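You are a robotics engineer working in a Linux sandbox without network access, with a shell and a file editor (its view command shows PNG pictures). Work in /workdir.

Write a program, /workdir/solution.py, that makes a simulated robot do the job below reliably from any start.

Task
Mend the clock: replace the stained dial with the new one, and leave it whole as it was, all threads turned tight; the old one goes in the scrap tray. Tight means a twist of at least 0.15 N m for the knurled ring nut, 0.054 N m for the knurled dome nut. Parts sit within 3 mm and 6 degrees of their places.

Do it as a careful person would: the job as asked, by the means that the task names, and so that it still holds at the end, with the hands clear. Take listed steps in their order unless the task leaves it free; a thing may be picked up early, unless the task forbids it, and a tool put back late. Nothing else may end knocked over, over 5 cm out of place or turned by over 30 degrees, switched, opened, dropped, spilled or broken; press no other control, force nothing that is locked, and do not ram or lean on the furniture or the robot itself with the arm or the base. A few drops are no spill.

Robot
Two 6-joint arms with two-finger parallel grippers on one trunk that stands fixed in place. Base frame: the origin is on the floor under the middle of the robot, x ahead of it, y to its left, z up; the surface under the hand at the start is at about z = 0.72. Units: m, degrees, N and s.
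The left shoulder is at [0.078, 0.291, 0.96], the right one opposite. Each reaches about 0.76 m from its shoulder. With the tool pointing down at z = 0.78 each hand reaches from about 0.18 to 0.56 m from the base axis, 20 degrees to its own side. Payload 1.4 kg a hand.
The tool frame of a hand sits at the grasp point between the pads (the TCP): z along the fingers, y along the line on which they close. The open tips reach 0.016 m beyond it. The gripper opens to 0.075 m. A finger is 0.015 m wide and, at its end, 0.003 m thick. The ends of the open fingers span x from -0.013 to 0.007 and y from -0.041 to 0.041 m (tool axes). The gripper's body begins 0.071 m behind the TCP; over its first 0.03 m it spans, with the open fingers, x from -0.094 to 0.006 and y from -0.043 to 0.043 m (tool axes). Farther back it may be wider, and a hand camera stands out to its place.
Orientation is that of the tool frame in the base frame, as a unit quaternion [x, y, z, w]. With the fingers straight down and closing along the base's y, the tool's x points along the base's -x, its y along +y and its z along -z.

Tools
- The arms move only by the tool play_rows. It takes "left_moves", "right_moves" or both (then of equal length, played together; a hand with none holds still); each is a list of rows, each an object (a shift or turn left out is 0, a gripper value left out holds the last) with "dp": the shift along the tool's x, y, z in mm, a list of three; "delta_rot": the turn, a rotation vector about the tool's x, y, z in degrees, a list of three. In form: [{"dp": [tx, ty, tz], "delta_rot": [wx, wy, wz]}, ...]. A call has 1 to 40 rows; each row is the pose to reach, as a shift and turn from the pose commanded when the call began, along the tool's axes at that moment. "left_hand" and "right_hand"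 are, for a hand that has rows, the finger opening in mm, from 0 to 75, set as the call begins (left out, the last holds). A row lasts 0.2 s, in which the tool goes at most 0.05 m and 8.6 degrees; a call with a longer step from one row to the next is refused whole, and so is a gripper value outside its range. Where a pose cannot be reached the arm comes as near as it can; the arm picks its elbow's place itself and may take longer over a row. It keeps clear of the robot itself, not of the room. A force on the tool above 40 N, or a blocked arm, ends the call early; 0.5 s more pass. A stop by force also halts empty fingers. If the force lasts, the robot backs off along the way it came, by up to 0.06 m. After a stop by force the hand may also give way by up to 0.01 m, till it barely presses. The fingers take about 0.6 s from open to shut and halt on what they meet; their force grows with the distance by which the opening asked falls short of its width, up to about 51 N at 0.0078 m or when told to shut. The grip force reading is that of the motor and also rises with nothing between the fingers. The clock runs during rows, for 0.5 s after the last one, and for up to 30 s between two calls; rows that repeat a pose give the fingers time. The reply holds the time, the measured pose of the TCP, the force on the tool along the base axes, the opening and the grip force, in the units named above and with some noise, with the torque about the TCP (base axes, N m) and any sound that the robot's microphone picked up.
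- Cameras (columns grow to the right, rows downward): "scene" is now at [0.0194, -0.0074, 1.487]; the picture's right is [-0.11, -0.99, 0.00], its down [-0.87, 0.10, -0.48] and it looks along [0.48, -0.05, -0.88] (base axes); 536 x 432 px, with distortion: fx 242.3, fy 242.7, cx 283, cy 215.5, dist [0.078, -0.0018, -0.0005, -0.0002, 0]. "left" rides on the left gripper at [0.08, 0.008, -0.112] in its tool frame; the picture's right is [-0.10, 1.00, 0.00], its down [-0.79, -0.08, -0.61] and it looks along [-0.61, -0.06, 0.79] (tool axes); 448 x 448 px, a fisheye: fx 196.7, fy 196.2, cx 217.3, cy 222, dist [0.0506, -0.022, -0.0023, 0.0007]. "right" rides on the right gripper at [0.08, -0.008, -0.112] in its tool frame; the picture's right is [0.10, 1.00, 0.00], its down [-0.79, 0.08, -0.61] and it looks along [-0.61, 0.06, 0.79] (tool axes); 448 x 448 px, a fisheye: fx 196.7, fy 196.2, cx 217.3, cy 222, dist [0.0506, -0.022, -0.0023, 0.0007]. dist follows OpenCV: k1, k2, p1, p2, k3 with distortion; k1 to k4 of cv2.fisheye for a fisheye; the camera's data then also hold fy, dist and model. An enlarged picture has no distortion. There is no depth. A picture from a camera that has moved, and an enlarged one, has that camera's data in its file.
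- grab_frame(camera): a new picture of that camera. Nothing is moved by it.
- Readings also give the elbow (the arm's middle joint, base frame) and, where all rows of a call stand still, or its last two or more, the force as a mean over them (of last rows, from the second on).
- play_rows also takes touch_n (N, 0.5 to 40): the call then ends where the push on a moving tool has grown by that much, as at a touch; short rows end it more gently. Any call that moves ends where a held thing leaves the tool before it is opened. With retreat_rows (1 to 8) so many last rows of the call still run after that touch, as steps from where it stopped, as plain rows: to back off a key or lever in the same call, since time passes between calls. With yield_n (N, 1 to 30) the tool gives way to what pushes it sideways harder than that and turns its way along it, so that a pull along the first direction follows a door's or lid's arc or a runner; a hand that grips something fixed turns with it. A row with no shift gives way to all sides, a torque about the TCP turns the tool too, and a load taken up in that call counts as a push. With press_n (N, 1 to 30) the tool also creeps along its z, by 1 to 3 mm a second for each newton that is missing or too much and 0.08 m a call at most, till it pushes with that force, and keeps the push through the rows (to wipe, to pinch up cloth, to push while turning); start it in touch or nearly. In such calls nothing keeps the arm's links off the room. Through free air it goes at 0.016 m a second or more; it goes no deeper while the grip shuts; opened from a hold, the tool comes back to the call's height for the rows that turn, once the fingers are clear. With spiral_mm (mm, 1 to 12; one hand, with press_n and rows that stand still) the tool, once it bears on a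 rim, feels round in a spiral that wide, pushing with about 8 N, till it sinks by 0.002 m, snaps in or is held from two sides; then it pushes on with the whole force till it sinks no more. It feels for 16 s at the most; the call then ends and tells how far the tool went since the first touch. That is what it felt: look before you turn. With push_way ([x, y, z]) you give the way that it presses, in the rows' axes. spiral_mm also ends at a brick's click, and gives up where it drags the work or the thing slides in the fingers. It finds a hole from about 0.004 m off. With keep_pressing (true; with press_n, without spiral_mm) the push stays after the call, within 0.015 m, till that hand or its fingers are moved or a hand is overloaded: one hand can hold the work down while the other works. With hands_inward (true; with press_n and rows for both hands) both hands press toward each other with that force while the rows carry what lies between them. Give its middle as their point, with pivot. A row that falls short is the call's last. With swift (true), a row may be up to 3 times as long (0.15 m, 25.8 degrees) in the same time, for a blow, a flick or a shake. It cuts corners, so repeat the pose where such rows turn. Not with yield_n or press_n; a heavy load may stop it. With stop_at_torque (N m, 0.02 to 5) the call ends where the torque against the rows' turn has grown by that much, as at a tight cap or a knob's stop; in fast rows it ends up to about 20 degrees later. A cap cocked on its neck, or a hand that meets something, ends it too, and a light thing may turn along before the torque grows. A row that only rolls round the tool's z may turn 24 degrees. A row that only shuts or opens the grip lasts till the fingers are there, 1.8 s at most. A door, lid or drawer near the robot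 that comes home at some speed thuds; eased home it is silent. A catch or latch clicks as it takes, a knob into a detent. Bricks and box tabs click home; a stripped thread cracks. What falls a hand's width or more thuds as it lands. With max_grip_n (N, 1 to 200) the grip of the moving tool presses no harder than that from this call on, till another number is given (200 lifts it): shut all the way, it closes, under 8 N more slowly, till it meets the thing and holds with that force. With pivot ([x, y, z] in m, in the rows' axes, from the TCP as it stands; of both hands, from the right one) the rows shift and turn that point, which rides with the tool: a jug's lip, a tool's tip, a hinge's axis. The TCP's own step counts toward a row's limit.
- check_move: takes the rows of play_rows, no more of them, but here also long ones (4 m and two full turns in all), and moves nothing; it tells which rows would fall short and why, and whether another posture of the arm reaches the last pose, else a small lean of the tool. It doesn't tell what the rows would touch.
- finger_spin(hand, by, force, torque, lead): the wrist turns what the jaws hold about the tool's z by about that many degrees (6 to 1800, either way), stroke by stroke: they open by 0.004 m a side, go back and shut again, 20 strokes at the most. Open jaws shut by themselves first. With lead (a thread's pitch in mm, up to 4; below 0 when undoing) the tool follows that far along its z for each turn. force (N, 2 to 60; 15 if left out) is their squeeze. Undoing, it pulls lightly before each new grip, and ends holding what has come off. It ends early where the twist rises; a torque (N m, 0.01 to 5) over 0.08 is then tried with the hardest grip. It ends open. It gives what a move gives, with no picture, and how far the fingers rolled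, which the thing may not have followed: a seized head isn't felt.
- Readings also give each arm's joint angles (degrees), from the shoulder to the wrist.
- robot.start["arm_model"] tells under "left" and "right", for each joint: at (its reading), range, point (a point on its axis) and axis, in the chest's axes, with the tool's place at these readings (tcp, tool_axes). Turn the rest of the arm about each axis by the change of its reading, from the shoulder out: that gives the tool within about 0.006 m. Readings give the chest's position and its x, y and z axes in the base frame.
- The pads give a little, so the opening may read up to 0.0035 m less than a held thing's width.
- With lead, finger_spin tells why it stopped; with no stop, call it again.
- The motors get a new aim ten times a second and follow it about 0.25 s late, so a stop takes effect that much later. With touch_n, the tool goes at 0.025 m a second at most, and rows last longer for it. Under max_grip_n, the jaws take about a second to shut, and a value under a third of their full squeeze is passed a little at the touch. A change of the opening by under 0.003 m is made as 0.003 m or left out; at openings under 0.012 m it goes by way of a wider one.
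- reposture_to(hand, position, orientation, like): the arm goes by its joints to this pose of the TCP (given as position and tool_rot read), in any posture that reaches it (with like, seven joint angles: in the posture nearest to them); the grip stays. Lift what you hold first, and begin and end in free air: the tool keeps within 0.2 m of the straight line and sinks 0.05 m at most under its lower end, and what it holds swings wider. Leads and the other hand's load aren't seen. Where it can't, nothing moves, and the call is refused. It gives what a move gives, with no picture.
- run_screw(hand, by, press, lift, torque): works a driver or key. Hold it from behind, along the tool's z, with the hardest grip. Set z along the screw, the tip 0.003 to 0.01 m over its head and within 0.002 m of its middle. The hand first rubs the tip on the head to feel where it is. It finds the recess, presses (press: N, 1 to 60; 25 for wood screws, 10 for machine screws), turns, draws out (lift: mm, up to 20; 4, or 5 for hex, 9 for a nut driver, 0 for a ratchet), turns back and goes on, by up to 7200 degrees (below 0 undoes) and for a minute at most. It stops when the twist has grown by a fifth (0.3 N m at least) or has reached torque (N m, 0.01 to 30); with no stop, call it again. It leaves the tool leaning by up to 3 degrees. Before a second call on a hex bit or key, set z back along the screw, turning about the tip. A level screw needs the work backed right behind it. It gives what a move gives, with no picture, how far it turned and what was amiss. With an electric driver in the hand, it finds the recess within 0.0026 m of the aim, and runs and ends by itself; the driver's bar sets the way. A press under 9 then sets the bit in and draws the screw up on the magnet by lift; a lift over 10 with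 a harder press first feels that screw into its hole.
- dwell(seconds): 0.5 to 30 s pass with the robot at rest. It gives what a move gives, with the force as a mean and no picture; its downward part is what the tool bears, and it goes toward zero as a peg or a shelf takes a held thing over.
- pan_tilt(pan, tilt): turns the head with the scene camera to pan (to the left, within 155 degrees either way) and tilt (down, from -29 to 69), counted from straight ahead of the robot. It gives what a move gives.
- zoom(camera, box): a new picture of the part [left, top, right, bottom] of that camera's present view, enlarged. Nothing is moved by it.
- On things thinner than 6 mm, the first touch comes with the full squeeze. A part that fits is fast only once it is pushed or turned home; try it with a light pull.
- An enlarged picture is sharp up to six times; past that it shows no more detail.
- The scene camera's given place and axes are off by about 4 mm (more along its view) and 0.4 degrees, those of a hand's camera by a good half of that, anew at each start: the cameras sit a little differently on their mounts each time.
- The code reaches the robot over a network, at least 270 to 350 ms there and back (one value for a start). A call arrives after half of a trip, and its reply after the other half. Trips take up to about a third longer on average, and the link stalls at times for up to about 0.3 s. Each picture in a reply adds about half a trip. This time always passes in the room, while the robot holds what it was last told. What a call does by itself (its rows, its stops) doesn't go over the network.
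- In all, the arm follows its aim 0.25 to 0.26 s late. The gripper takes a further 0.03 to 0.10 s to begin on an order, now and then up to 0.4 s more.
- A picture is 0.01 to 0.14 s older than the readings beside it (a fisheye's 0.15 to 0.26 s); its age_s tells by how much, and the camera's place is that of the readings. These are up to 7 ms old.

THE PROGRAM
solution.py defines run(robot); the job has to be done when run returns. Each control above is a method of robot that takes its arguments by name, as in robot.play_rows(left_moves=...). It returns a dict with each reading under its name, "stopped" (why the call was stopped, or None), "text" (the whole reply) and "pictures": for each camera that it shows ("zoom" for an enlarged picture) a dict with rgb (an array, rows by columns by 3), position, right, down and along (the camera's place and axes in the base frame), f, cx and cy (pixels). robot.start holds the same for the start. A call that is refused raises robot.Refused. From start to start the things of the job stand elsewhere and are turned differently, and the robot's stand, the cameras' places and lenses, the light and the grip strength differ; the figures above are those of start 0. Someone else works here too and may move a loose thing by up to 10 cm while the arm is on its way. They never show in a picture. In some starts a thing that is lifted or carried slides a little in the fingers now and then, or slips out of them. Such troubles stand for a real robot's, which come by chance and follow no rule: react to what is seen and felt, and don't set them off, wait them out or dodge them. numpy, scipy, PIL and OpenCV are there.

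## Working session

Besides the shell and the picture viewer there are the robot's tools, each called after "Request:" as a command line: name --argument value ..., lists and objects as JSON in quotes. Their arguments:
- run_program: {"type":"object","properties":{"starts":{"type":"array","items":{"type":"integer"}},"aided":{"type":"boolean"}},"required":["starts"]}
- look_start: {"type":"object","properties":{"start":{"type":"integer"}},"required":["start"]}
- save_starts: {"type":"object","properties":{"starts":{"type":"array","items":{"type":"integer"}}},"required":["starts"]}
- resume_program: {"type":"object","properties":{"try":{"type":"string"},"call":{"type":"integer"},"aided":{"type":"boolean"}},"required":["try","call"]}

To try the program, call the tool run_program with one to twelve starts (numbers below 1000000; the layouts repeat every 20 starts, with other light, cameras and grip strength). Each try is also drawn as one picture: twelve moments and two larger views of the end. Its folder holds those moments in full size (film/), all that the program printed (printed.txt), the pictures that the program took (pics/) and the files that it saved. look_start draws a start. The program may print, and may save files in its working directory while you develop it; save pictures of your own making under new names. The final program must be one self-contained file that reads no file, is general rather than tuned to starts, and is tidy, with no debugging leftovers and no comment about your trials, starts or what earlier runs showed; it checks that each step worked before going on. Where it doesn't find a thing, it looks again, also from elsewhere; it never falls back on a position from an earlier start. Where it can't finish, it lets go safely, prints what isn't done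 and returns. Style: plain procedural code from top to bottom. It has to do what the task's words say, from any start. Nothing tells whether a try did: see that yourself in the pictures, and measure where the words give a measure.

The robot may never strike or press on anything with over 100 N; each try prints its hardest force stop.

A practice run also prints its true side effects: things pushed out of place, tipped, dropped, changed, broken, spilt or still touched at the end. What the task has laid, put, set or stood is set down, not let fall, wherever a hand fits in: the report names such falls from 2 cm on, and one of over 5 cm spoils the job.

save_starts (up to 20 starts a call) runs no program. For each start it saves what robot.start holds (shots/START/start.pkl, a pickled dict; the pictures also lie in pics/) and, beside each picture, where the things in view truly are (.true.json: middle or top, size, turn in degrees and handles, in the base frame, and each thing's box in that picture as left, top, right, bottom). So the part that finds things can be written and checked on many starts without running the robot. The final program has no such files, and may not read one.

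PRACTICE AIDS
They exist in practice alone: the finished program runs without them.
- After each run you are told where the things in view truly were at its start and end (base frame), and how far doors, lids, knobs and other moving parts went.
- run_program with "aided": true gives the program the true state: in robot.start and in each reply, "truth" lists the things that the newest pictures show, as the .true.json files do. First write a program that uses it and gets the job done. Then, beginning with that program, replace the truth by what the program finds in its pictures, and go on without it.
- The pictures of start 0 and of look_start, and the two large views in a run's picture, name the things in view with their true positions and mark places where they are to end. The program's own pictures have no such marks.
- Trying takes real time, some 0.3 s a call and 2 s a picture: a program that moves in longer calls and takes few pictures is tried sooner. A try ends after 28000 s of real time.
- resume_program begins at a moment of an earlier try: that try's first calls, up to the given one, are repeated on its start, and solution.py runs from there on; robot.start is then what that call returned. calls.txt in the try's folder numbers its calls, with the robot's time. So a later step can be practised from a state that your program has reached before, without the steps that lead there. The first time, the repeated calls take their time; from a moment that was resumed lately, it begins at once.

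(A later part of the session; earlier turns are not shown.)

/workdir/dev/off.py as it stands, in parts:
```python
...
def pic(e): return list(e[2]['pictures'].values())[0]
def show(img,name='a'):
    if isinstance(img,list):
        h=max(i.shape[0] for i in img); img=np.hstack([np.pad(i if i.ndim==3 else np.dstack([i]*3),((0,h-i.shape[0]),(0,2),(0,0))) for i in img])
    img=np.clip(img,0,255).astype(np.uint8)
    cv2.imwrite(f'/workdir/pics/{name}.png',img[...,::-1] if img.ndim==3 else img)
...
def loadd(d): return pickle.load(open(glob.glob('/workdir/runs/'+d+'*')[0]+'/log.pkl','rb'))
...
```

```bash
cd /workdir/dev; cat p6_back.py p7_main.py; cat dev_hooks.py e_common.py full.py x1.py
```

```text
# ---------------------------------------------------------------- putting the parts back

def flush(pitch):
    """Height of the finger ends' middle when their lower edge rests on something."""
    return 6 * MM * abs(np.sin(np.radians(pitch)))


def choose_grip(part):
    """The best arm and grip for a lying part, and whether that grip also serves at the shaft."""
    best = (np.inf,)
    for arm, pitch, yaw in product(S.arms.values(), {S.pitch, 0, 15, 30}, range(-180, 180, 15)):
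        if part.blade and 15 < abs(yaw) < 165:
            continue
        serves = arm is S.arm and pitch == S.pitch and (not part.blade or S.span[0] < yaw < S.span[1] and abs(yaw) < 90)
        cost = (0 if serves else 1) + abs(pitch - S.pitch) / 40 + abs(yaw) / (150 if part.blade and serves else 2000)
        goal = hold(part.pose, 0, yaw, pitch)
        cost += crowding(goal)
        if cost < best[0] and all(posture(arm, raised(goal, z)) is not None for z in (goal[2, 3], CARRY)):
            best = (cost, arm, pitch, yaw, serves)
    if len(best) == 1:
        raise Trouble("no hand reaches the %s" % part.name)
    _, arm, pitch, yaw, serves = best
    say('grip', part.name, '%.2f' % best[0], arm.name, pitch, yaw, serves)
    if not part.blade:
        part.pose, yaw = part.pose @ turn(z=yaw), 0
    return arm, hold(np.eye(4), flush(pitch), yaw, pitch), serves


def fetch(arm, part, grip):
    """Pick a part up with the finger ends flush with its underside, so that its height in the hand is known."""
    make_way(arm)
    travel(arm, raised(part.pose, CARRY) @ grip, gap=part.width + 18 * MM)
    move(arm, shift(z=28 * MM) @ part.pose @ grip, step=15 * MM)
    spot_part(arm, part, 25 * MM, 15)
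    aim = np.zeros(3)
    for attempt in range(6):
        goal = part.pose @ shift(*aim) @ grip
        if attempt:
            move(arm, shift(z=9 * MM) @ goal, shift(z=-4 * MM) @ goal, step=3 * MM)
        else:
            land(arm, goal)
        trust(arm, raised(where(arm), goal[2, 3]))
        spot_part(arm, part, 8 * MM, 6)
        off = (inv(part.pose) @ where(arm))[:3, 3] * (1, 1, 0)
        along, across, _ = off @ grip[:3, :3]
        dbg('landed', part.name, along / MM, across / MM, arm=arm)
        if abs(across) < 2.5 * MM and abs(along) < (1.3 + 0.2 * attempt) * MM:
            break
        aim -= 0.6 * off * (attempt > 0)
    pose, part.pose = part.pose, None
    grip_part(arm, part, 45)
    arm.held, arm.refuge = inv(grip), part.spot
    move(arm, shift(z=20 * MM) @ pose @ grip, step=5 * MM)
    dbg('fetched', part.name, arm=arm)
    rise(arm)


def shift_part(part):
    """Move a part from where it lies badly to a good place on the table."""
    arm, grip, _ = choose_grip(part)
    choose_spot(part, (arm, grip))
    fetch(arm, part, grip)
    park(arm, part)


def check_part(arm, part):
    """Measure how the part now sits in the fingers."""
    seen = see_part(arm, part, where(arm) @ arm.held) if holding(arm, part) else None
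    if seen is None:
        raise Trouble("the %s does not sit right in the fingers" % part.name)
    arm.held = seen


def put_on(part, z, yaw, within):
    """Bring the held part over the shaft and down it to this height."""
    arm, place = S.arm, S.clock @ level(0, 0, z, yaw)
    come_over(yaw + heading(inv(arm.held)) - 90)
    check_part(arm, part)
    home(arm, raised(place, MOUNTED + SHAFT + 4 * MM) @ inv(arm.held), S.clock, side=1.3 * MM, up=2 * MM)
    lower(arm, place, within, 0.6 * MM)


def push_on(part):
    """Slide the held clock hand down its pipe, pointing at 12, and press it home."""
    arm, place = S.arm, S.clock @ shift(z=part.seat)
    S.heard = ""
    put_on(part, part.seat, 0, 2.5 * MM)
    goal, arm.held = place @ inv(arm.held), None
    for higher in (0, 3 * MM):
        if higher and "snap" not in S.heard:
            release(arm, 6 * MM)
            home(arm, shift(z=higher) @ goal, S.clock)
            grip_part(arm, part, 200)
        for newtons in range(8, 32, 5):
            if "snap" not in S.heard:
                press(arm, newtons)
                dbg('press', newtons, part.name)
        move(arm, where(arm), step=4 * MM)
    release(arm, 10 * MM)
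    move(arm, hold(S.clock, ABOVE - 10 * MM), step=6 * MM)
    look(arm, S.clock)
    dbg('pushed', part.name)
    if "snap" not in S.heard or not points_at_twelve(part):
        raise Trouble("the %s does not sit right" % part.name)


def points_at_twelve(part):
    place = S.clock @ shift(z=part.seat)
    seen = see_part(S.arm, part, place, 4 * MM, 21)
    return seen is not None and abs(heading(inv(place) @ where(S.arm) @ seen)) < 4


def turn_in(arm, z, yaws, **options):
    """Turn the fingers slowly about the shaft, and stand still a moment so that the torque reads steadily."""
    count = int(abs(yaws[1] - yaws[0]) / 6.5) + 1
    path = line(arm, [hold(S.clock, z, yaw) for yaw in np.linspace(*yaws, count + 1)[1:]], spin=7)
    return play(arm, path + path[-1:] * 3, **options)


def yaw_of(arm):
    return S.span[0] + (heading(inv(S.clock) @ where(arm)) - 90 - S.span[0] + 60) % 360 - 60


def start_thread(part):
    """Set the held nut on its thread and turn until a light pull no longer lifts it."""
    arm, (first, last) = S.arm, S.span
    z = part.seat + 6 * part.lead
    for _ in range(6):
        put_on(part, z, last, 1 * MM)
        turn_in(arm, z + flush(S.pitch) - 3 * MM, (last, first))
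        before = height(arm)
        dbg('started', part.name)
        move(arm, hold(S.clock, z + flush(S.pitch) + 8 * MM, first), step=3 * MM)
        dbg('tug', before / MM, part.name)
        if height(arm) < before + 5 * MM and holding(arm, part):
            part.threaded, arm.held = z, None
            move(arm, hold(S.clock, z + flush(S.pitch), first), step=4 * MM)
            return
        rise(arm)
    raise Trouble("the %s does not catch its thread" % part.name)


def tighten(arm, part, z, idle):
    """Turn on in small steps with the hardest grip until the twist is well over what is asked."""
    fingers(arm, 0, 3, max_grip_n=200)
    yaw, firm = yaw_of(arm), 0
    for _ in range(20):
        if yaw - 3 < S.span[0] or not holding(arm, part):
            break
        turn_in(arm, z, (yaw, yaw - 3))
        yaw -= 3
        dbg('tighten', yaw, yaw_of(arm), part.name)
        torque = twisting(arm) - idle
        firm = firm + 1 if torque > 1.3 * part.tight + 0.015 else 0
        if firm > 1 and torque > 1.6 * part.tight + 0.015 or firm > 4:
            return True
    return False


def screw_home(part):
    """Run a started nut down stroke by stroke and tighten it."""
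    arm, (first, last) = S.arm, S.span
    wide, idle = part.width + 8 * MM, [0.06]
    if height(arm) > ABOVE:
        come_over(last, wide)
    for stroke in range(25):
        z = max(part.threaded - part.lead * (last - yaw_of(arm)) / 360, part.seat)
        swing(arm, (z + DEPTH + 5 * MM,), (yaw_of(arm), last), wait=3, gap=wide,
              end=[hold(S.clock, z + DEPTH + up * MM, last) for up in (3, 0)])
        learn_sag(arm, 0.3)
        home(arm, hold(S.clock, z + DEPTH, last), S.clock if stroke % 3 == 0 else None, up=1.5 * MM)
        part.threaded = None
        grip_part(arm, part, 30)
        part.threaded = z
        reply = turn_in(arm, z + DEPTH - 1 * MM, (last, first), stop_at_torque=0.03 + 0.3 * part.tight)
        dbg('stroke', stroke, yaw_of(arm), part.name)
        if not reply["stopped"]:
            idle.append(twisting(arm))
        elif tighten(arm, part, z + DEPTH, np.median(idle)):
            dbg('tight', '%.3f' % np.median(idle), part.name)
            release(arm, 10 * MM)
            rise(arm)
            return
    part.threaded = None
    raise Trouble("the %s does not get tight" % part.name)


def put_back(part):
    """Take a part from wherever it is now and make it fast on the shaft."""
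    if part.threaded is None:
        if part.pose is None:
            take_off(part)
        if not choose_grip(part)[2]:
            shift_part(part)
        fetch(S.arm, part, choose_grip(part)[1])
        (start_thread if part.lead else push_on)(part)
    if part.lead:
        screw_home(part)
    part.spot = None


# ---------------------------------------------------------------- the job

def survey():
    """Find the things, share out the work and measure the working hand's camera."""
    stand_back()
    find_clock()
    S.dial = search("new dial", lambda: find_dial(TABLE + PLATE, [S.clock]))
    S.tray = search("scrap tray", find_tray)
    choose_arm()
    for part in S.parts:
        choose_spot(part)
    S.faced = True
    for part in S.parts:
        travel(S.arm, hold(part.spot, 0.09), gap=75 * MM)
        if calibrate_eye(S.arm):
            return
    raise Trouble("the hand's camera does not make out its fingers")


def persist(step, *things):
    """Run a step; after a mishap free the hands, look at the clock anew and take the step up again."""
    for tries_left in range(5, -1, -1):
        try:
            return step(*things)
        except Trouble as trouble:
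            print("Mishap: %s." % trouble)
            say('MISHAP', S.n, trouble)
            for arm in sorted(S.arms.values(), key=gripping, reverse=True):
                let_go(arm)
            if not tries_left:
                raise
            if S.faced:
                stand_back()
                find_clock()


def begin(robot):
    vars(S).update(robot=robot, reply=robot.start, lenses=robot.start["pictures"], heard="", overview=None,
                   arms={hand: make_arm(robot.start, hand) for hand in ("left", "right")},
                   parts=make_parts(), faced=False, reckoning=None)


def list_steps():
    steps = [("find the things", survey)]
    steps += [("take the %s off" % part.name, take_off, part) for part in S.parts]
    steps += [("scrap the stained dial", scrap_dial), ("fit the new dial", fit_dial)]
    steps += [("put the %s back" % part.name, put_back, part) for part in S.parts[::-1]]
    return steps + [("clear the hands", stand_back)]


def run(robot):
    begin(robot)
    steps = list_steps()
    for number, (what, *step) in enumerate(steps):
        try:
            persist(*step)
        except (Trouble, robot.Refused) as trouble:
            print("Stopped: %s.\nNot done: %s." % (trouble, "; ".join(left[0] for left in steps[number:])))
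            with suppress(Trouble, robot.Refused):
                stand_back()
            return
        print("Done: %s." % what)


# ======== dev only
import pickle, json, os, sys, traceback, copy
np.set_printoptions(precision=2, suppress=True, linewidth=200)
LOG=[]
_call=call
def snapshot():
    return copy.deepcopy({k:v for k,v in vars(S).items() if k not in ('robot','lenses','picture','reply','dbg','overview','first','dummy')})
def call(name, **kw):
    r=_call(name,**kw)
    S.n=getattr(S,'n',0)+1
    LOG.append((name,copy.deepcopy(kw),r,snapshot(),[f.name for f in traceback.extract_stack()[:-1] if f.filename.endswith('solution.py')][2:]))
    if 'left_position' in r:
        ex=[l for l in r['text'].split('\n') if not l.startswith(('left_','right_','chest','head','time_s')) and 'joints allow' not in l]
        if ex: say('   [%d %s]'%(S.n,name),[x[:150] for x in ex])
    return r
def checkpoint(name):
    say('== checkpoint',name,'call',S.n)
    d=snapshot(); d['lenses']=S.lenses; d['reply']=S.reply; d['first']=getattr(S,'first',None)
    pickle.dump(d,open('ck_%s.pkl'%name,'wb'))
def restore(robot,path):
    vars(S).update(pickle.load(open(path,'rb'))); S.robot=robot; S.overview=None; S.heard=''
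def truth(name,r=None):
    for t in (r or S.reply).get('truth',[]):
        if t['name']==name and 'centre' in t: return t
def st(arm,tag='',ref=None):
    ref=S.clock if ref is None else ref
    P=inv(ref)@where(arm); r=S.reply
    print('%-10s n=%d t=%.0f'%(tag,S.n,r['time_s']),'tip',P[:3,3]/MM,'z',np.degrees(P[:2,2]),'yaw %.1f'%wrap(heading(P)-90),'gap %.1f'%(arm.gap/MM),'grip',r[arm.name+'_grip_force'],'F',r[arm.name+'_force'],'Tz',r[arm.name+'_torque'][2])
def run(robot):
    try: main(robot)
    except Exception as e:
        say(traceback.format_exc(limit=-4)); print('EXC',repr(e))
    finally:
        pickle.dump(LOG,open('log.pkl','wb'))
def snap(arm,half=22*MM,at=(0,0,0)):
    return zoom(arm.name,apply(inv(arm.eye)@shift(*at),np.vstack([ring(half,-8*MM),ring(half,8*MM)])))
def say(*a): print(*a,file=DBG,flush=True)
DBG=open('dbg.txt','w')
def dbg(tag,*more,arm=None):
    arm=arm or S.arm; P=inv(S.clock)@where(arm); r=S.reply; ex=[]
    for m in more:
        t=isinstance(m,str) and [t for t in r.get('truth',[]) if m in t['name'] and 'centre' in t]
        ex.append('%s yaw %s tilt %s z %s'%(t[0]['centre'][:2],t[0]['yaw'],t[0]['tilt'],t[0]['foot_top_z'][0]) if t else '%.1f'%m if isinstance(m,float) else str(m))
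    say('%s n%d t%.0f'%(tag,S.n,r['time_s']),(P[:3,3]/MM).round(1),'tilt',np.degrees(P[:2,2]).round(1),'gap %.1f'%(arm.gap/MM),'F',r[arm.name+'_force'],'T','%.2f'%twisting(arm),'lag6 %.1f'%np.degrees(arm.aim-arm.q)[5],*ex)
def extra(number):
    pass
def main(robot):
    if 'CK' in globals():
        restore(robot,CK); first=S.number
    else:
        begin(robot); S.n=0; first=0; LOG.append(('start',{},robot.start,snapshot(),[]))
    for number,(what,*step) in list(enumerate(list_steps()))[first:]:
        S.number=number; S.what=step[1].name if len(step)>1 else 'new dial'
        checkpoint(str(number)); say('##',what)
        try: persist(*step)
        except Trouble as t:
            print('STOP',what,t); return
        if number==0: print(S.arm.name,S.pitch,S.span)
        extra(number)
    print('ALL DONE')
def extra(number):
    if number in (0,4):
        stand_back(); take_overview()
        for p in S.parts:
            f=find_part(p); say('FIND',number,p.name,None if f is None else (f[:2,3].round(3),round(heading(f))),None if p.pose is None else (p.pose[:2,3].round(3),round(heading(p.pose))))
```

```bash
cd /workdir; ls runs | tail -12; cat dev/off.py dev/mon.py dev/low.py dev/jumps.py | head -120; for s in 0 2 3 5 10 14 16 19; do echo "== $s"; grep -E "^(tight |seated|FIND|MISHAP)" runs/026_start$s/dbg.txt | cut -c1-210; done
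```

```text
022_start2
023_start2
024_start2
025_start2
026_start0
026_start10
026_start14
026_start16
026_start19
026_start2
026_start3
026_start5
import glob,pickle,os
for f in sorted(glob.glob('/workdir/dev/p[0-9]_*.py')): exec(compile(open(f).read(),f,'exec'))
np.set_printoptions(precision=2, suppress=True, linewidth=200)
def load(n):
    d=glob.glob('/workdir/runs/%03d_*'%n)[0]
    return pickle.load(open(d+'/log.pkl','rb'))
def ent(L,n): return [e for e in L if e[3].get('n')==n][0]
def pic(e): return list(e[2]['pictures'].values())[0]
def show(img,name='a'):
    if isinstance(img,list):
        h=max(i.shape[0] for i in img); img=np.hstack([np.pad(i if i.ndim==3 else np.dstack([i]*3),((0,h-i.shape[0]),(0,2),(0,0))) for i in img])
    img=np.clip(img,0,255).astype(np.uint8)
    cv2.imwrite(f'/workdir/pics/{name}.png',img[...,::-1] if img.ndim==3 else img)
def gridlines(im,step):
    im=im.copy(); im[::step]=im[::step]*0.5+[0,127,0]; im[:,::step]=im[:,::step]*0.5+[0,127,0]; return im
def loadd(d): return pickle.load(open(glob.glob('/workdir/runs/'+d+'*')[0]+'/log.pkl','rb'))
say=print
def overlay(picture,part,pose,half=0.03):
    cell=0.0002; m=outline(part,inv(pose)[:3,3],0,cell); h=len(m)//2
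    im=sample(picture,pose,grid(h*cell,cell)).astype(np.float32); im=255*(im/255)**0.7
    e=cv2.Canny((m*255).astype(np.uint8),50,100)>0; im[e]=[0,255,0]
    if part.blade: im=im[:h+70,h-90:h+90]
    return im
# usage: mon.py run cols width call numbers...  (pictures by call index in log)
import sys,pickle,glob,cv2,numpy as np
d=glob.glob('/workdir/runs/%03d_*'%int(sys.argv[1]))[0] if sys.argv[1].isdigit() else sys.argv[1]
L=pickle.load(open(d+'/log.pkl','rb')); cols,w=int(sys.argv[2]),int(sys.argv[3])
P={(e[3].get('n',0)):(e,p) for e in L for p in e[2].get('pictures',{}).values()}
sel=[]
for a in sys.argv[4:]:
    if a.isdigit(): sel.append(int(a))
    elif '-' in a and a[0].isdigit(): lo,hi=map(int,a.split('-')); sel+=[k for k in P if lo<=k<=hi]
    else: sel+=[k for k,(e,p) in P.items() if a in e[4]]
ims=[]
for k in sel:
    if k not in P: continue
    im=P[k][1]['rgb']; s=w/max(im.shape[:2]); im=cv2.resize(im,None,fx=s,fy=s,interpolation=cv2.INTER_AREA if s<1 else cv2.INTER_CUBIC)
    im=(255*(im/255.)**0.8).astype(np.uint8)
    c=np.zeros((w,w,3),np.uint8); c[:im.shape[0],:im.shape[1]]=im[:w,:w]; cv2.putText(c,str(k),(4,16),0,0.55,(0,255,0),2); ims.append(c)
cols=min(cols,len(ims))
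while len(ims)%cols: ims.append(np.zeros_like(ims[0]))
cv2.imwrite('/workdir/pics/a.png',np.vstack([np.hstack(ims[i:i+cols]) for i in range(0,len(ims),cols)])[...,::-1])
import sys,glob,re
for d in sorted(glob.glob('/workdir/runs/%s_*'%sys.argv[1])):
    step='';runs=[];cur=[]
    out=[]
    for l in open(d+'/dbg.txt'):
        if l.startswith('##'): step=l.split()[3] if 'put' in l else 'dial'
        if l.startswith('lower'):
            z=float(re.findall(r'\[([^\]]*)\]\s*$',l.split(' [')[0]+' '+'['+[x for x in re.findall(r'\[([^\]]*)\]',l)][3]+']')[0].split()[2]); cur.append(z)
        elif cur and not l.startswith('   ['):
            out.append('%s:%d@%.0f%s'%(step,len(cur),sorted(cur)[len(cur)//2] if len(cur)>9 else cur[-1],'!' if 'MISHAP' in l else '')); cur=[]
    print(d.split('/')[-1],' '.join(out))
import sys,pickle,glob,numpy as np
for d in sorted(glob.glob('/workdir/runs/%s_*'%sys.argv[1])):
    L=pickle.load(open(d+'/log.pkl','rb')); last={}; k=0
    for e in L:
        st=e[3]
        if 'left_position' not in e[2]: continue
        for t in e[2].get('truth',[]):
            if 'centre' not in t: continue
            n=t['name']; c=np.array(t['centre'])
            if n=='leaflet': n+=str(int(norm_>0.4) if (norm_:=np.linalg.norm(c[:2]-(0.65,0))) else 0)+str(int(c[1]>0.3))
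            if n in last and np.linalg.norm(c-last[n][0])>0.008:
                held=[a for a in st['arms'].values() if a.gap<0.026 and a.gap>0.0015]
                near=min(np.linalg.norm(np.array(e[2][h+'_position'])-c) for h in ('left','right'))
                if (not held or near>0.09) and k<6 and 'leaflet1' not in n:
                    k+=1; print(d.split('/')[-1],st.get('n'),'(%d)'%last[n][1],n,last[n][0],c,'yaw',last[n][2],t['yaw'],'tilt',t['tilt'],e[4][1:4])
            last[n]=(c,st.get('n',0),t['yaw'])
== 0
FIND 0 dome nut None None
FIND 0 minute hand None None
FIND 0 hour hand None None
FIND 0 ring nut None None
FIND 4 dome nut None (array([0.38, 0.12]), -135)
FIND 4 minute hand (array([0.34, 0.07]), 180) (array([0.34, 0.08]), 180)
FIND 4 hour hand (array([0.43, 0.16]), -136) (array([0.42, 0.17]), -135)
FIND 4 ring nut (array([ 0.36, -0.03]), 0) (array([ 0.36, -0.02]), -135)
MISHAP 255 stopped in row 1 (right hand): the force on the tool passed its limit at 40 N (the readings are from after the stop); the commanded pose is now the measured one
seated? n298 t607 [ 0.   2.5 61.2] tilt [0.2 8.3] gap 16.9 F [-5.4, 3.2, -0.8] T 0.04 lag6 -0.0 [0.482, 0.028] yaw -135.0 tilt 0 z 0.75 [-0.6 -1.7  3.1  0.2 -0.5  0.2]
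tight n455 t1011 [ 0.8 -0.2  1.6] tilt [-7.6 -0.9] gap 22.1 F [0.5, -1.9, 0.1] T 0.32 lag6 -2.9 0.042 [0.482, 0.028] yaw 65.0 tilt 0 z 0.753
tight n610 t1440 [ 1.   0.6 28.4] tilt [-5.9  5.1] gap 12.8 F [-4.6, 2.6, 1.0] T 0.23 lag6 -2.5 0.043 [0.482, 0.028] yaw 56.0 tilt 0 z 0.778
== 2
FIND 0 dome nut None None
FIND 0 minute hand (array([0.65, 0.19]), -101) None
FIND 0 hour hand (array([0.61, 0.18]), -102) None
FIND 0 ring nut None None
FIND 4 dome nut None (array([ 0.28, -0.13]), -45)
FIND 4 minute hand (array([ 0.29, -0.19]), -135) (array([ 0.3 , -0.19]), -134)
FIND 4 hour hand (array([0.61, 0.18]), -102) (array([ 0.28, -0.06]), -44)
FIND 4 ring nut (array([ 0.38, -0.21]), 0) (array([ 0.38, -0.21]), -90)
seated? n344 t685 [-1.3 -1.1 61.3] tilt [-0.1  0.1] gap 17.0 F [5.6, 3.1, 0.0] T 0.03 lag6 0.1 [0.42, -0.091] yaw -91.0 tilt 0 z 0.75 [-1.3 -2.6  0.1 -0.2 -0.3 -0.8]
tight n418 t930 [ 4.  -1.8  1.6] tilt [ 0.7 -0.5] gap 22.2 F [-2.8, -2.4, 1.8] T 0.31 lag6 3.7 0.031 [0.42, -0.09] yaw -64.0 tilt 0 z 0.753
tight n601 t1357 [ 2.5 -0.2 26.6] tilt [ 0.2 -0. ] gap 12.6 F [-2.3, -2.1, 1.7] T 0.13 lag6 1.9 0.021 [0.42, -0.09] yaw -54.0 tilt 0 z 0.778
== 3
FIND 0 dome nut None None
FIND 0 minute hand None None
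FIND 0 hour hand (array([0.76, 0.2 ]), -102) None
FIND 0 ring nut None None
FIND 4 dome nut None (array([0.33, 0.1 ]), -90)
FIND 4 minute hand (array([0.33, 0.17]), -91) (array([0.34, 0.17]), -90)
FIND 4 hour hand (array([0.33, 0.05]), -90) (array([0.33, 0.04]), -90)
FIND 4 ring nut (array([0.44, 0.19]), 0) (array([0.44, 0.19]), -90)
seated? n351 t689 [ 2.   0.4 64.3] tilt [0.4 0. ] gap 17.0 F [1.7, -0.3, -1.2] T 0.04 lag6 0.6 [0.47, 0.059] yaw -90.0 tilt 0 z 0.75 [ 3.2 -1.3  1.1 -0.7 -0.9 -0.6]
tight n450 t986 [-0.3 -2.7  1. ] tilt [-0.1 -0.7] gap 22.1 F [-1.8, 0.6, 0.4] T 0.36 lag6 -3.5 0.031 [0.469, 0.059] yaw 150.0 tilt 0 z 0.753
MISHAP 595 the hole does not find the shaft
MISHAP 748 the dome nut is not between the fingers
MISHAP 813 the dome nut is not between the fingers
MISHAP 877 the dome nut is not between the fingers
MISHAP 941 the dome nut is not between the fingers
MISHAP 1005 the dome nut is not between the fingers
MISHAP 1079 the dome nut is not between the fingers
== 5
FIND 0 dome nut None None
FIND 0 minute hand (array([ 0.59, -0.03]), -114) None
FIND 0 hour hand (array([ 0.56, -0.03]), -115) None
FIND 0 ring nut None None
MISHAP 145 stopped in row 1 (right hand): the force on the tool passed its limit at 48 N (the readings are from after the stop); the commanded pose is now the measured one
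FIND 4 dome nut None (array([ 0.28, -0.22]), 0)
FIND 4 minute hand (array([ 0.59, -0.03]), -114) (array([ 0.34, -0.21]), -90)
FIND 4 hour hand (array([ 0.56, -0.03]), -115) (array([ 0.56, -0.03]), -115)
FIND 4 ring nut (array([ 0.24, -0.21]), 0) (array([ 0.24, -0.21]), 0)
seated? n285 t592 [-0.5 -0.2 60.3] tilt [ 0.1 -0.1] gap 17.1 F [-0.1, 1.0, 0.0] T 0.02 lag6 0.5 [0.32, -0.091] yaw -90.0 tilt 0 z 0.75 [ 0.3 -2.7  0.7 -0.2 -0.1 -0.5]
tight n352 t836 [-0.5 -1.5  1.6] tilt [ 0.1 -0.1] gap 22.2 F [-0.6, 0.6, -3.2] T 0.30 lag6 3.2 0.020 [0.319, -0.092] yaw 14.0 tilt 0 z 0.753
MISHAP 354 there is no room to lay the hour hand down
MISHAP 362 the hour hand is not where it was
MISHAP 373 the hour hand is not where it was
MISHAP 384 the hour hand is not where it was
MISHAP 464 the hole does not find the shaft
tight n616 t1429 [-1.1 -2.3 24.6] tilt [-0.1 -0.1] gap 12.6 F [1.0, 2.9, -3.7] T 0.15 lag6 1.7 0.040 [0.318, -0.093] yaw 10.0 tilt 0 z 0.778
== 10
FIND 0 dome nut None None
FIND 0 minute hand None None
FIND 0 hour hand None None
FIND 0 ring nut None None
FIND 4 dome nut None (array([0.39, 0.12]), -135)
FIND 4 minute hand (array([0.33, 0.09]), 179) (array([0.35, 0.07]), 179)
FIND 4 hour hand (array([0.42, 0.16]), -136) (array([0.43, 0.16]), -135)
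FIND 4 ring nut (array([ 0.36, -0.02]), 0) (array([ 0.36, -0.03]), -135)
seated? n365 t734 [-1.8  0.2 59.3] tilt [0.4 7.8] gap 17.1 F [-6.9, 4.7, 0.0] T 0.05 lag6 1.1 [0.48, 0.029] yaw -135.0 tilt 0 z 0.75 [-4.4  3.6 -1.6  0.  -0.2 -0.1]
tight n461 t1043 [ 0.5 -0.4  1.3] tilt [-7.9  0. ] gap 22.2 F [1.7, -0.4, 1.1] T 0.32 lag6 -2.9 0.043 [0.48, 0.029] yaw -91.0 tilt 0 z 0.753
MISHAP 581 the hole does not find the shaft
MISHAP 604 the minute hand is not where it was
tight n731 t1677 [ 0.4 -0.4 27.2] tilt [-7.8  0.4] gap 12.6 F [1.3, -1.2, 2.1] T 0.20 lag6 -1.8 0.030 [0.48, 0.03] yaw -93.0 tilt 0 z 0.778
== 14
FIND 0 dome nut None None
FIND 0 minute hand (array([ 0.8 , -0.01]), -114) None
FIND 0 hour hand (array([ 0.76, -0.01]), -115) None
FIND 0 ring nut None None
FIND 4 dome nut None (array([ 0.33, -0.17]), -90)
FIND 4 minute hand (array([ 0.34, -0.23]), -136) (array([ 0.33, -0.23]), -135)
FIND 4 hour hand (array([ 0.34, -0.11]), -90) (array([ 0.33, -0.11]), -90)
FIND 4 ring nut (array([ 0.42, -0.27]), 0) (array([ 0.42, -0.27]), -90)
seated? n343 t704 [-0.7 -0.3 60.9] tilt [ 0.2 -0.1] gap 17.0 F [-2.6, -0.9, -0.5] T 0.03 lag6 0.4 [0.469, -0.14] yaw -90.0 tilt 0 z 0.75 [-0.3 -0.4  1.6  0.1  0.2 -0.3]
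tight n436 t982 [-0.4  0.   2.2] tilt [0.3 0.4] gap 22.1 F [0.8, 1.1, -1.9] T 0.40 lag6 3.9 0.042 [0.469, -0.14] yaw -5.0 tilt 0 z 0.753
tight n602 t1372 [-1.4 -0.3 25.8] tilt [0.  0.2] gap 12.5 F [1.1, 0.9, 0.7] T 0.26 lag6 2.4 0.058 [0.469, -0.141] yaw -7.0 tilt 0 z 0.778
== 16
FIND 0 dome nut (array([0.64, 0.07]), 0) None
FIND 0 minute hand None None
FIND 0 hour hand None None
FIND 0 ring nut None None
FIND 4 dome nut (array([0.64, 0.07]), 0) (array([ 0.28, -0.23]), 0)
FIND 4 minute hand (array([ 0.34, -0.21]), -89) (array([ 0.34, -0.22]), -89)
FIND 4 hour hand None (array([ 0.24, -0.18]), 2)
FIND 4 ring nut None (array([ 0.23, -0.1 ]), 0)
MISHAP 354 the hole does not find the shaft
seated? n403 t830 [ 0.8 -0.7 60.4] tilt [ 0.1 -0.1] gap 17.0 F [2.3, 1.4, -0.2] T 0.08 lag6 0.6 [0.37, -0.09] yaw -90.0 tilt 0 z 0.75 [ 1.1 -0.6  1.1 -0.2 -0.3 -0.4]
tight n471 t1076 [ 2.2 -0.9  1. ] tilt [ 0.6 -0.4] gap 22.7 F [-0.3, -1.7, 1.9] T 0.35 lag6 3.3 0.033 [0.369, -0.091] yaw -66.0 tilt 0 z 0.753
tight n594 t1403 [-0.7 -1.2 26.6] tilt [0.1 0.2] gap 12.5 F [1.2, 0.3, -0.9] T 0.22 lag6 2.3 0.048 [0.369, -0.093] yaw 7.0 tilt 0 z 0.778
== 19
FIND 0 dome nut None None
FIND 0 minute hand None None
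FIND 0 hour hand None None
FIND 0 ring nut None None
FIND 4 dome nut (array([ 0.28, -0.27]), 0) (array([ 0.28, -0.27]), 0)
FIND 4 minute hand (array([ 0.34, -0.26]), -89) (array([ 0.34, -0.27]), -89)
FIND 4 hour hand (array([ 0.28, -0.01]), 0) (array([ 0.28, -0.01]), 1)
FIND 4 ring nut (array([ 0.25, -0.32]), 0) (array([ 0.25, -0.32]), 0)
MISHAP 315 the hole does not find the shaft
seated? n362 t739 [-1.  -0.5 61.9] tilt [-0.6 -0.2] gap 17.0 F [-3.6, -3.2, -0.6] T 0.03 lag6 0.3 [0.32, -0.14] yaw -90.0 tilt 0 z 0.75 [-0.4 -0.4  1.6 -0.1 -0.1  0.6]
MISHAP 436 the hole does not find the shaft
tight n520 t1139 [-1.2  0.8  0.7] tilt [0.1 0.4] gap 22.1 F [1.9, 1.7, -3.2] T 0.32 lag6 3.6 0.060 [0.318, -0.143] yaw 10.0 tilt 0 z 0.753
MISHAP 610 the dome nut does not sit right in the fingers
tight n686 t1556 [-1.6  0.4 26.3] tilt [-0.  0.] gap 12.5 F [1.0, 0.7, -1.2] T 0.26 lag6 2.8 0.038 [0.318, -0.144] yaw 6.0 tilt 0 z 0.778
```

```bash
cd /workdir; cat > dev/t1.py <<'E'
from off import *
import sys
ims=[]
for s in (0,5,16,19):
    L=loadd('026_start%d'%s)
    e=[e for e in L if e[0]=='grab_frame' and 'extra' in e[4]][-1]
    ims.append(cv2.resize(pic(e)['rgb'],None,fx=1.5,fy=1.5,interpolation=cv2.INTER_CUBIC))
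show(np.vstack([np.hstack(ims[:2]),np.hstack(ims[2:])]))
E
cd dev; python3 t1.py; grep -h "confirm dome" ../runs/026_start{0,2,3,5,10,14}/dbg.txt | cut -c1-120 | head -70
```

```text
   confirm dome nut n12 0.31 like 0.51 [ 0.47 -0.2   0.72] -0
   confirm dome nut n13 0.37 like 0.62 [0.5  0.15 0.72] -0
   confirm dome nut n14 0.21 like 0.41 [ 0.25 -0.19  0.72] -0
   confirm dome nut n15 0.30 like 0.39 [0.56 0.04 0.75] -0
   confirm dome nut n16 0.27 like 0.48 [ 0.36 -0.09  0.72] -0
   confirm dome nut n17 0.32 like 0.50 [0.38 0.04 0.72] -0
   confirm dome nut n18 0.31 like 0.58 [ 0.68 -0.08  0.72] -0
   confirm dome nut n19 0.18 like 0.07 [0.49 0.04 0.75] -0
   confirm dome nut n224 0.32 like 0.51 [ 0.47 -0.2   0.72] -0
   confirm dome nut n225 0.00 like 0.31 [ 0.36 -0.04  0.72] -0
   confirm dome nut n226 0.38 like 0.62 [0.5  0.15 0.72] -0
   confirm dome nut n227 0.20 like 0.41 [ 0.25 -0.19  0.72] -0
   confirm dome nut n228 0.29 like 0.41 [0.56 0.04 0.75] -0
   confirm dome nut n229 0.32 like 0.51 [0.38 0.04 0.72] -0
   confirm dome nut n230 0.21 like 0.38 [ 0.35 -0.09  0.72] -0
   confirm dome nut n231 0.31 like 0.58 [ 0.68 -0.08  0.72] -0
   confirm dome nut n12 0.00 like -0.17 [ 0.42 -0.08  0.75] 0
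   confirm dome nut n13 0.34 like 0.52 [ 0.58 -0.27  0.72] 0
   confirm dome nut n14 0.33 like 0.53 [ 0.43 -0.43  0.72] 0
   confirm dome nut n15 0.00 like 0.27 [ 0.41 -0.27  0.72] 0
   confirm dome nut n16 0.35 like 0.47 [ 0.34 -0.01  0.72] 0
   confirm dome nut n17 0.36 like 0.62 [0.67 0.01 0.72] 0
   confirm dome nut n18 0.36 like 0.60 [ 0.65 -0.06  0.72] 0
   confirm dome nut n19 0.29 like 0.49 [ 0.36 -0.16  0.72] 0
   confirm dome nut n233 0.37 like 0.56 [ 0.58 -0.27  0.72] 0
   confirm dome nut n234 0.34 like 0.53 [ 0.43 -0.43  0.72] 0
   confirm dome nut n235 0.19 like 0.36 [ 0.41 -0.28  0.72] 0
   confirm dome nut n236 0.36 like 0.48 [ 0.34 -0.01  0.72] 0
   confirm dome nut n237 0.23 like 0.30 [ 0.38 -0.21  0.72] 0
   confirm dome nut n238 0.35 like 0.60 [ 0.65 -0.06  0.72] 0
   confirm dome nut n239 0.36 like 0.62 [0.67 0.01 0.72] 0
   confirm dome nut n240 0.29 like 0.50 [ 0.36 -0.16  0.72] 0
   confirm dome nut n12 0.38 like 0.57 [ 0.62 -0.12  0.72] -0
   confirm dome nut n13 0.29 like 0.52 [ 0.39 -0.01  0.72] -0
   confirm dome nut n14 0.31 like 0.55 [ 0.47 -0.28  0.72] -0
   confirm dome nut n15 0.00 like -0.21 [0.47 0.07 0.75] -0
   confirm dome nut n16 0.30 like 0.55 [0.4  0.14 0.72] -0
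   confirm dome nut n17 0.21 like 0.36 [ 0.46 -0.12  0.72] -0
   confirm dome nut n18 0.00 like 0.28 [ 0.46 -0.26  0.72] -0
   confirm dome nut n19 0.25 like 0.41 [ 0.46 -0.15  0.72] -0
   confirm dome nut n255 0.38 like 0.57 [ 0.62 -0.12  0.72] -0
   confirm dome nut n256 0.26 like 0.32 [0.44 0.19 0.72] -0
   confirm dome nut n257 0.29 like 0.52 [ 0.39 -0.01  0.72] -0
   confirm dome nut n258 0.31 like 0.55 [ 0.47 -0.28  0.72] -0
   confirm dome nut n259 0.31 like 0.55 [0.4  0.14 0.72] -0
   confirm dome nut n260 0.21 like 0.36 [ 0.46 -0.12  0.72] -0
   confirm dome nut n261 0.00 like 0.28 [ 0.46 -0.26  0.72] -0
   confirm dome nut n262 0.26 like 0.42 [ 0.46 -0.15  0.72] -0
   confirm dome nut n757 0.38 like 0.57 [ 0.62 -0.12  0.72] -0
   confirm dome nut n758 0.25 like 0.42 [0.46 0.07 0.75] -0
   confirm dome nut n759 0.32 like 0.51 [ 0.47 -0.28  0.72] -0
   confirm dome nut n760 0.30 like 0.53 [ 0.39 -0.01  0.72] -0
   confirm dome nut n761 0.30 like 0.55 [0.4  0.14 0.72] -0
   confirm dome nut n762 0.20 like 0.39 [ 0.46 -0.13  0.72] -0
   confirm dome nut n763 0.00 like 0.28 [ 0.46 -0.26  0.72] -0
   confirm dome nut n764 0.27 like 0.43 [ 0.46 -0.15  0.72] -0
   confirm dome nut n767 0.39 like 0.57 [ 0.62 -0.12  0.72] 0
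   confirm dome nut n768 0.31 like 0.55 [ 0.47 -0.28  0.72] 0
   confirm dome nut n769 0.19 like 0.40 [ 0.46 -0.13  0.72] 0
   confirm dome nut n770 0.30 like 0.52 [ 0.39 -0.01  0.72] 0
   confirm dome nut n771 0.30 like 0.53 [0.4  0.14 0.72] 0
   confirm dome nut n772 0.26 like 0.42 [0.46 0.07 0.75] 0
   confirm dome nut n773 0.00 like 0.25 [ 0.45 -0.27  0.72] 0
   confirm dome nut n774 0.27 like 0.44 [ 0.46 -0.15  0.72] 0
   confirm dome nut n777 0.37 like 0.57 [ 0.63 -0.12  0.72] 0
   confirm dome nut n778 0.25 like 0.40 [0.46 0.07 0.75] 0
   confirm dome nut n779 0.30 like 0.52 [ 0.39 -0.    0.72] 0
   confirm dome nut n780 0.31 like 0.54 [0.4  0.14 0.72] 0
   confirm dome nut n781 0.31 like 0.51 [ 0.47 -0.28  0.72] 0
   confirm dome nut n782 0.22 like 0.38 [ 0.46 -0.12  0.72] 0
```

View /workdir/pics/a.png

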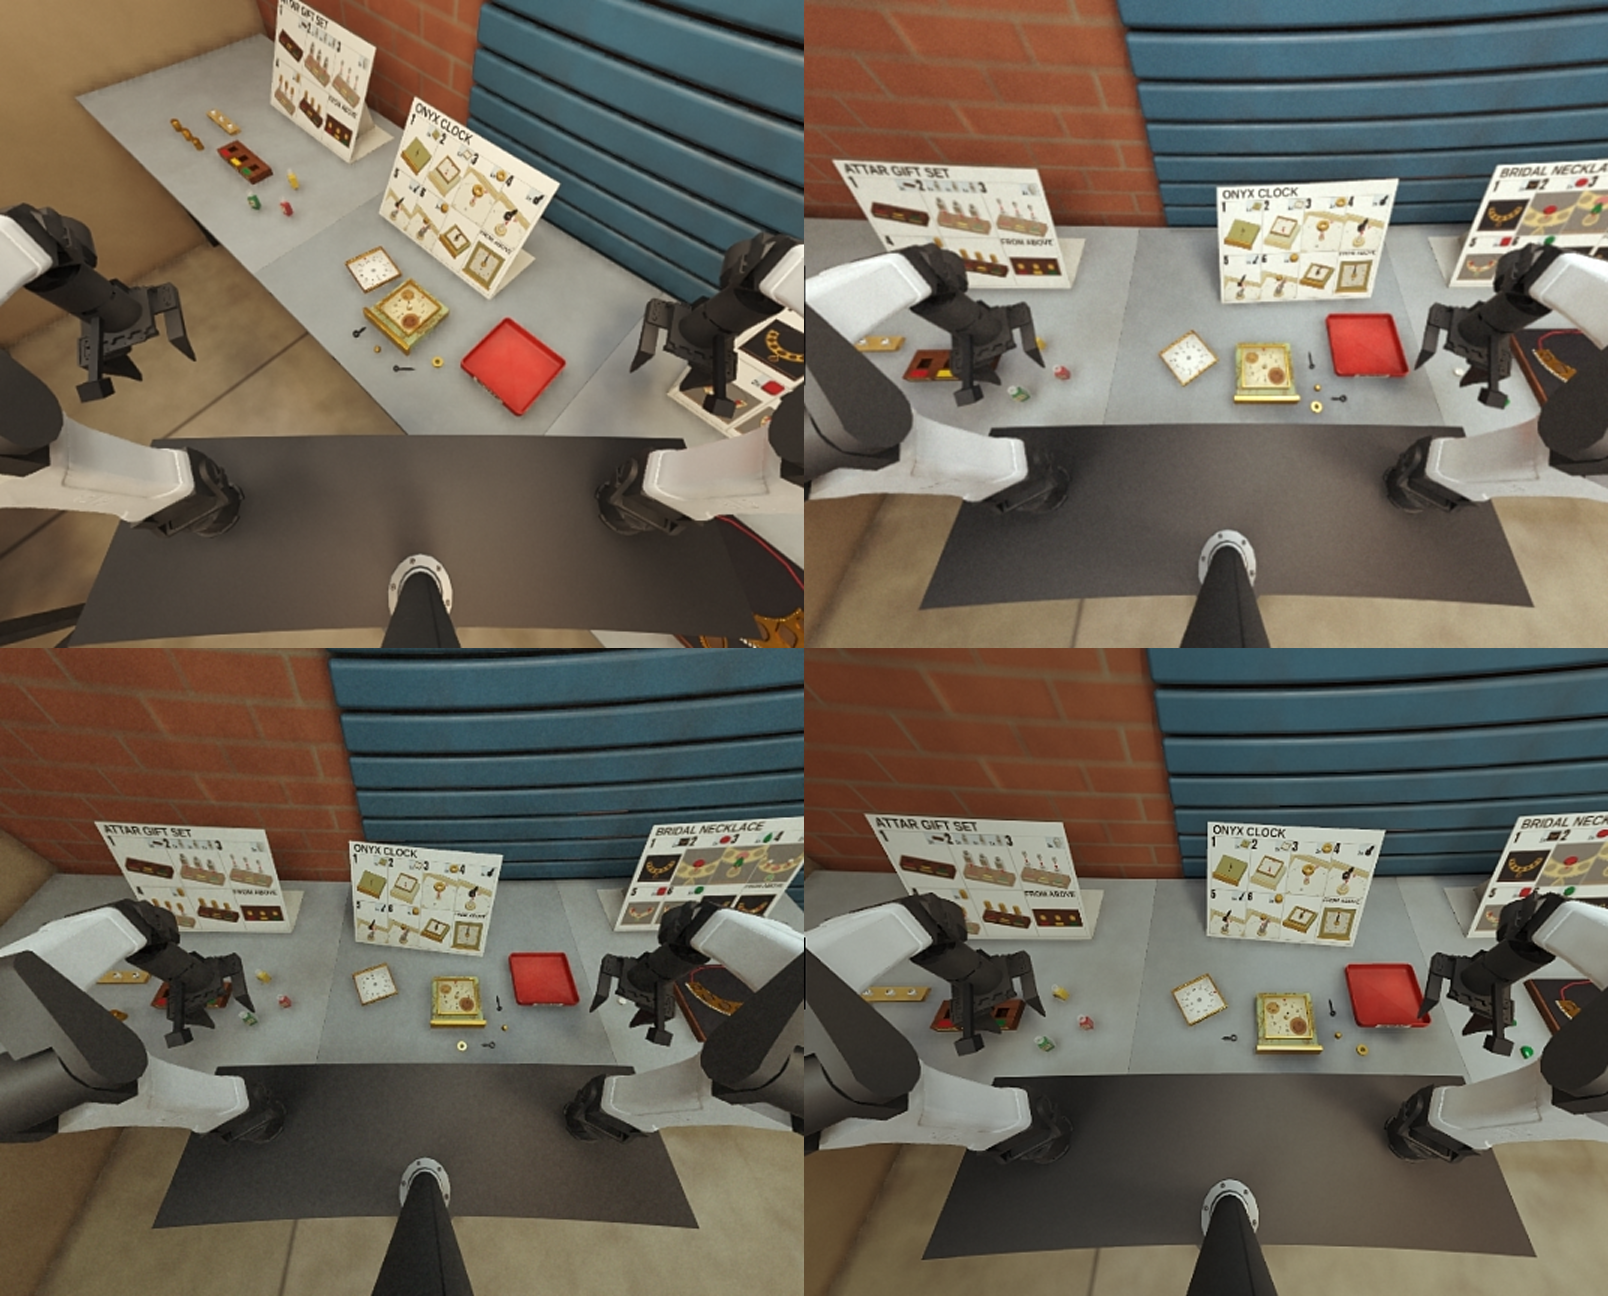

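```bash
cd /workdir; python3 dev/low.py 026; f(){ awk -v a=$2 -v b=$3 '{if(match($0,/ n[0-9]+ /)){n=substr($0,RSTART+2,RLENGTH-3)+0}; if(n>=a&&n<=b)print}' runs/026_start$1/dbg.txt | sed -e 's/lag6 [-0-9.]* //' -e 's/tilt \[[^]]*\] gap [0-9.]* //' | cut -c1-150; }; f 16 296 325; echo; f 3 535 565
```

```text
026_start0 dial:6@2 ring:11@4 hour:16@8 minute:4@0 dome:1@0
026_start10 dial:11@12 ring:6@-0 hour:9@1 minute:26@10! minute:6@1 dome:1@1
026_start14 dial:10@12 ring:12@2 hour:9@2 minute:6@2 dome:3@0
026_start16 dial:28@11! dial:8@1 ring:4@0 hour:4@1 minute:2@2 dome:1@0
026_start19 dial:28@11! dial:7@0 ring:28@3! ring:6@1 hour:4@2 minute:6@2 dome:1@1
026_start2 dial:11@14 ring:4@1 hour:21@7 minute:5@1 dome:1@-0
026_start3 dial:18@11 ring:9@1 hour:21@15 minute:29@10! minute:28@12 dome:2@1
026_start5 dial:12@9 ring:4@0 hour:27@8! hour:7@2 minute:3@1 dome:3@-0
   held n296 [-0.6 -0.1 -0.7  0.2  0.1 -0.1]
   held n298 [-0. -0. -0. -0.  0.  0.]
   veins n299 0.94 [ 7.62  1.73 -1.5 ] -0.5
   held n301 [-0. -0. -0. -0. -0.  0.]
   veins n302 0.94 [ 0.25 -0.62 -1.5 ] 0.5
hover n302 t632 [ 0.4 54.8 43.7] F [-0.1, -0.2, 1.6] T 0.03 [0.371, -0.09] yaw -90.0 tilt 1 z 0.792 [0.363, -0.09] yaw -90.0 tilt 0 z 0.72
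lower n303 t637 [ 1.  52.8 35.1] F [-1.4, -0.6, 0.3] T 0.04 0 [ 0.3 -0.3 34.7] [0.37, -0.092] yaw -90.0 tilt 1 z 0.784
lower n304 t638 [ 1.2 52.4 27.6] F [-0.2, 0.2, 0.0] T 0.04 0 [ 0.6 -0.7 27.1] [0.37, -0.092] yaw -90.0 tilt 1 z 0.776
lower n305 t640 [ 0.9 52.5 20.1] F [-0.4, 0.7, 0.2] T 0.02 0 [ 0.2 -0.6 19.6] [0.37, -0.092] yaw -90.0 tilt 1 z 0.769
lower n306 t642 [ 1.3 52.2 12.2] F [0.1, 0.2, 0.1] T 0.05 0 [ 0.5 -0.9 11.7] [0.369, -0.092] yaw -90.0 tilt 1 z 0.761
lower n307 t643 [ 1.5 52.4 11.2] F [-0.5, -0.5, 2.7] T 0.02 0 [ 0.7 -0.7 10.7] [0.369, -0.092] yaw -90.0 tilt 1 z 0.76
lower n309 t647 [-0.3 54.5 10.8] F [0.8, 1.3, 4.2] T 0.05 1 [-0.9  1.4 10.2] [0.371, -0.091] yaw -90.0 tilt 1 z 0.76
lower n311 t650 [ 0.3 51.7 11.3] F [-0.5, 0.6, 3.3] T 0.00 2 [-0.3 -1.4 10.6] [0.369, -0.092] yaw -90.0 tilt 1 z 0.76
lower n313 t654 [ 1.  54.  10.5] F [2.2, 3.1, 4.6] T 0.04 3 [ 0.3  0.9 10.1] [0.371, -0.092] yaw -90.0 tilt 1 z 0.759
lower n315 t658 [-3.1 52.9 11.1] F [0.7, 0.8, 3.0] T 0.02 4 [-3.8 -0.2 10.5] [0.371, -0.089] yaw -90.0 tilt 1 z 0.76
lower n317 t662 [ 1.7 50.8 10.9] F [-3.3, -0.2, 3.2] T 0.05 5 [ 1.2 -2.3 10.3] [0.368, -0.092] yaw -90.0 tilt 1 z 0.76
lower n319 t665 [-0.6 54.6 10.4] F [1.5, 0.6, 4.1] T 0.01 6 [-1.2  1.5 10.3] [0.372, -0.09] yaw -90.0 tilt 1 z 0.759
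lower n321 t669 [-1.1 49.5 11.4] F [-0.5, -0.6, 3.7] T 0.01 7 [-1.9 -3.6 10.8] [0.367, -0.091] yaw -90.0 tilt 1 z 0.76
lower n323 t673 [ 1.7 54.5 11.3] F [-1.4, -0.6, 3.8] T 0.02 8 [ 1.2  1.4 10.6] [0.371, -0.092] yaw -90.0 tilt 1 z 0.76
lower n325 t677 [-2.2 52.7 10.6] F [0.0, -1.0, 3.1] T 0.01 9 [-3.  -0.4 10.5] [0.371, -0.09] yaw -90.0 tilt 1 z 0.759

   look n536 [ 0.73 -0.84 -0.33] [ 0.09 -0.15  0.1 ]
   look n538 [ 1.01 -2.53 -2.4 ] [-0.27  0.07 -0.21]
   look n540 [0.03 0.3  1.2 ] [0.01 0.02 0.08]
lower n541 t1137 [-0.1 -1.3 30.2] F [-2.4, 0.7, 0.9] T 0.03 0 [-0.3  0.6 13.2] [0.49, 0.059] yaw -90.0 tilt 1 z 0.783
lower n542 t1138 [-0.1 -1.3 27.5] F [0.8, 0.4, 0.1] T 0.03 0 [-0.2  0.6 10.5] [0.49, 0.059] yaw -90.0 tilt 1 z 0.78
lower n543 t1140 [-0.4 -1.4 25.1] F [-2.0, 1.7, 1.0] T 0.00 0 [-0.5  0.5  8.1] [0.489, 0.059] yaw -90.0 tilt 1 z 0.778
lower n545 t1143 [ 0.7  0.4 30.4] F [5.5, -2.7, 4.6] T 0.02 1 [ 0.5  2.3 13.4] [0.491, 0.058] yaw -90.0 tilt 1 z 0.783
lower n547 t1147 [ 1.  -1.9 25. ] F [1.1, -0.7, 0.9] T 0.03 2 [ 0.8 -0.   8. ] [0.489, 0.058] yaw -90.0 tilt 1 z 0.778
lower n548 t1148 [ 1.  -1.8 24.2] F [0.5, -0.3, 1.1] T 0.01 0 [0.8 0.7 7.2] [0.489, 0.058] yaw -90.0 tilt 1 z 0.777
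lower n550 t1152 [-0.1 -0.9 24.4] F [4.7, -1.9, 5.2] T 0.01 1 [-0.3  1.6  7.4] [0.489, 0.058] yaw -91.0 tilt 1 z 0.777
lower n552 t1155 [ 0.1 -3.4 24.5] F [0.5, 0.5, 2.2] T 0.01 2 [-0.1 -0.9  7.5] [0.488, 0.059] yaw -91.0 tilt 1 z 0.777
lower n554 t1159 [ 2.   1.2 30. ] F [3.7, -0.7, 5.6] T 0.03 3 [ 1.8  3.7 13. ] [0.492, 0.057] yaw -91.0 tilt 1 z 0.783
lower n556 t1162 [-1.3 -0.8 24.2] F [-1.5, 1.3, 2.0] T 0.04 4 [-1.5  1.7  7.3] [0.489, 0.058] yaw -91.0 tilt 1 z 0.777
lower n558 t1166 [ 2.1 -1.  29.9] F [1.0, -0.3, 5.4] T 0.01 5 [ 1.8  1.5 12.9] [0.49, 0.057] yaw -90.0 tilt 1 z 0.783
lower n560 t1170 [ 0.6  2.6 29.7] F [3.5, -1.5, 4.8] T 0.01 6 [ 0.3  5.  12.8] [0.492, 0.056] yaw -91.0 tilt 1 z 0.784
lower n562 t1173 [-0.6 -2.5 24. ] F [-0.3, -0.1, 1.1] T 0.03 7 [-0.8  0.   7. ] [0.488, 0.058] yaw -91.0 tilt 1 z 0.778
lower n564 t1177 [ 2.  -0.6 29.8] F [-1.0, 1.6, 3.2] T 0.00 8 [ 1.8  1.9 12.8] [0.49, 0.057] yaw -91.0 tilt 1 z 0.784
```

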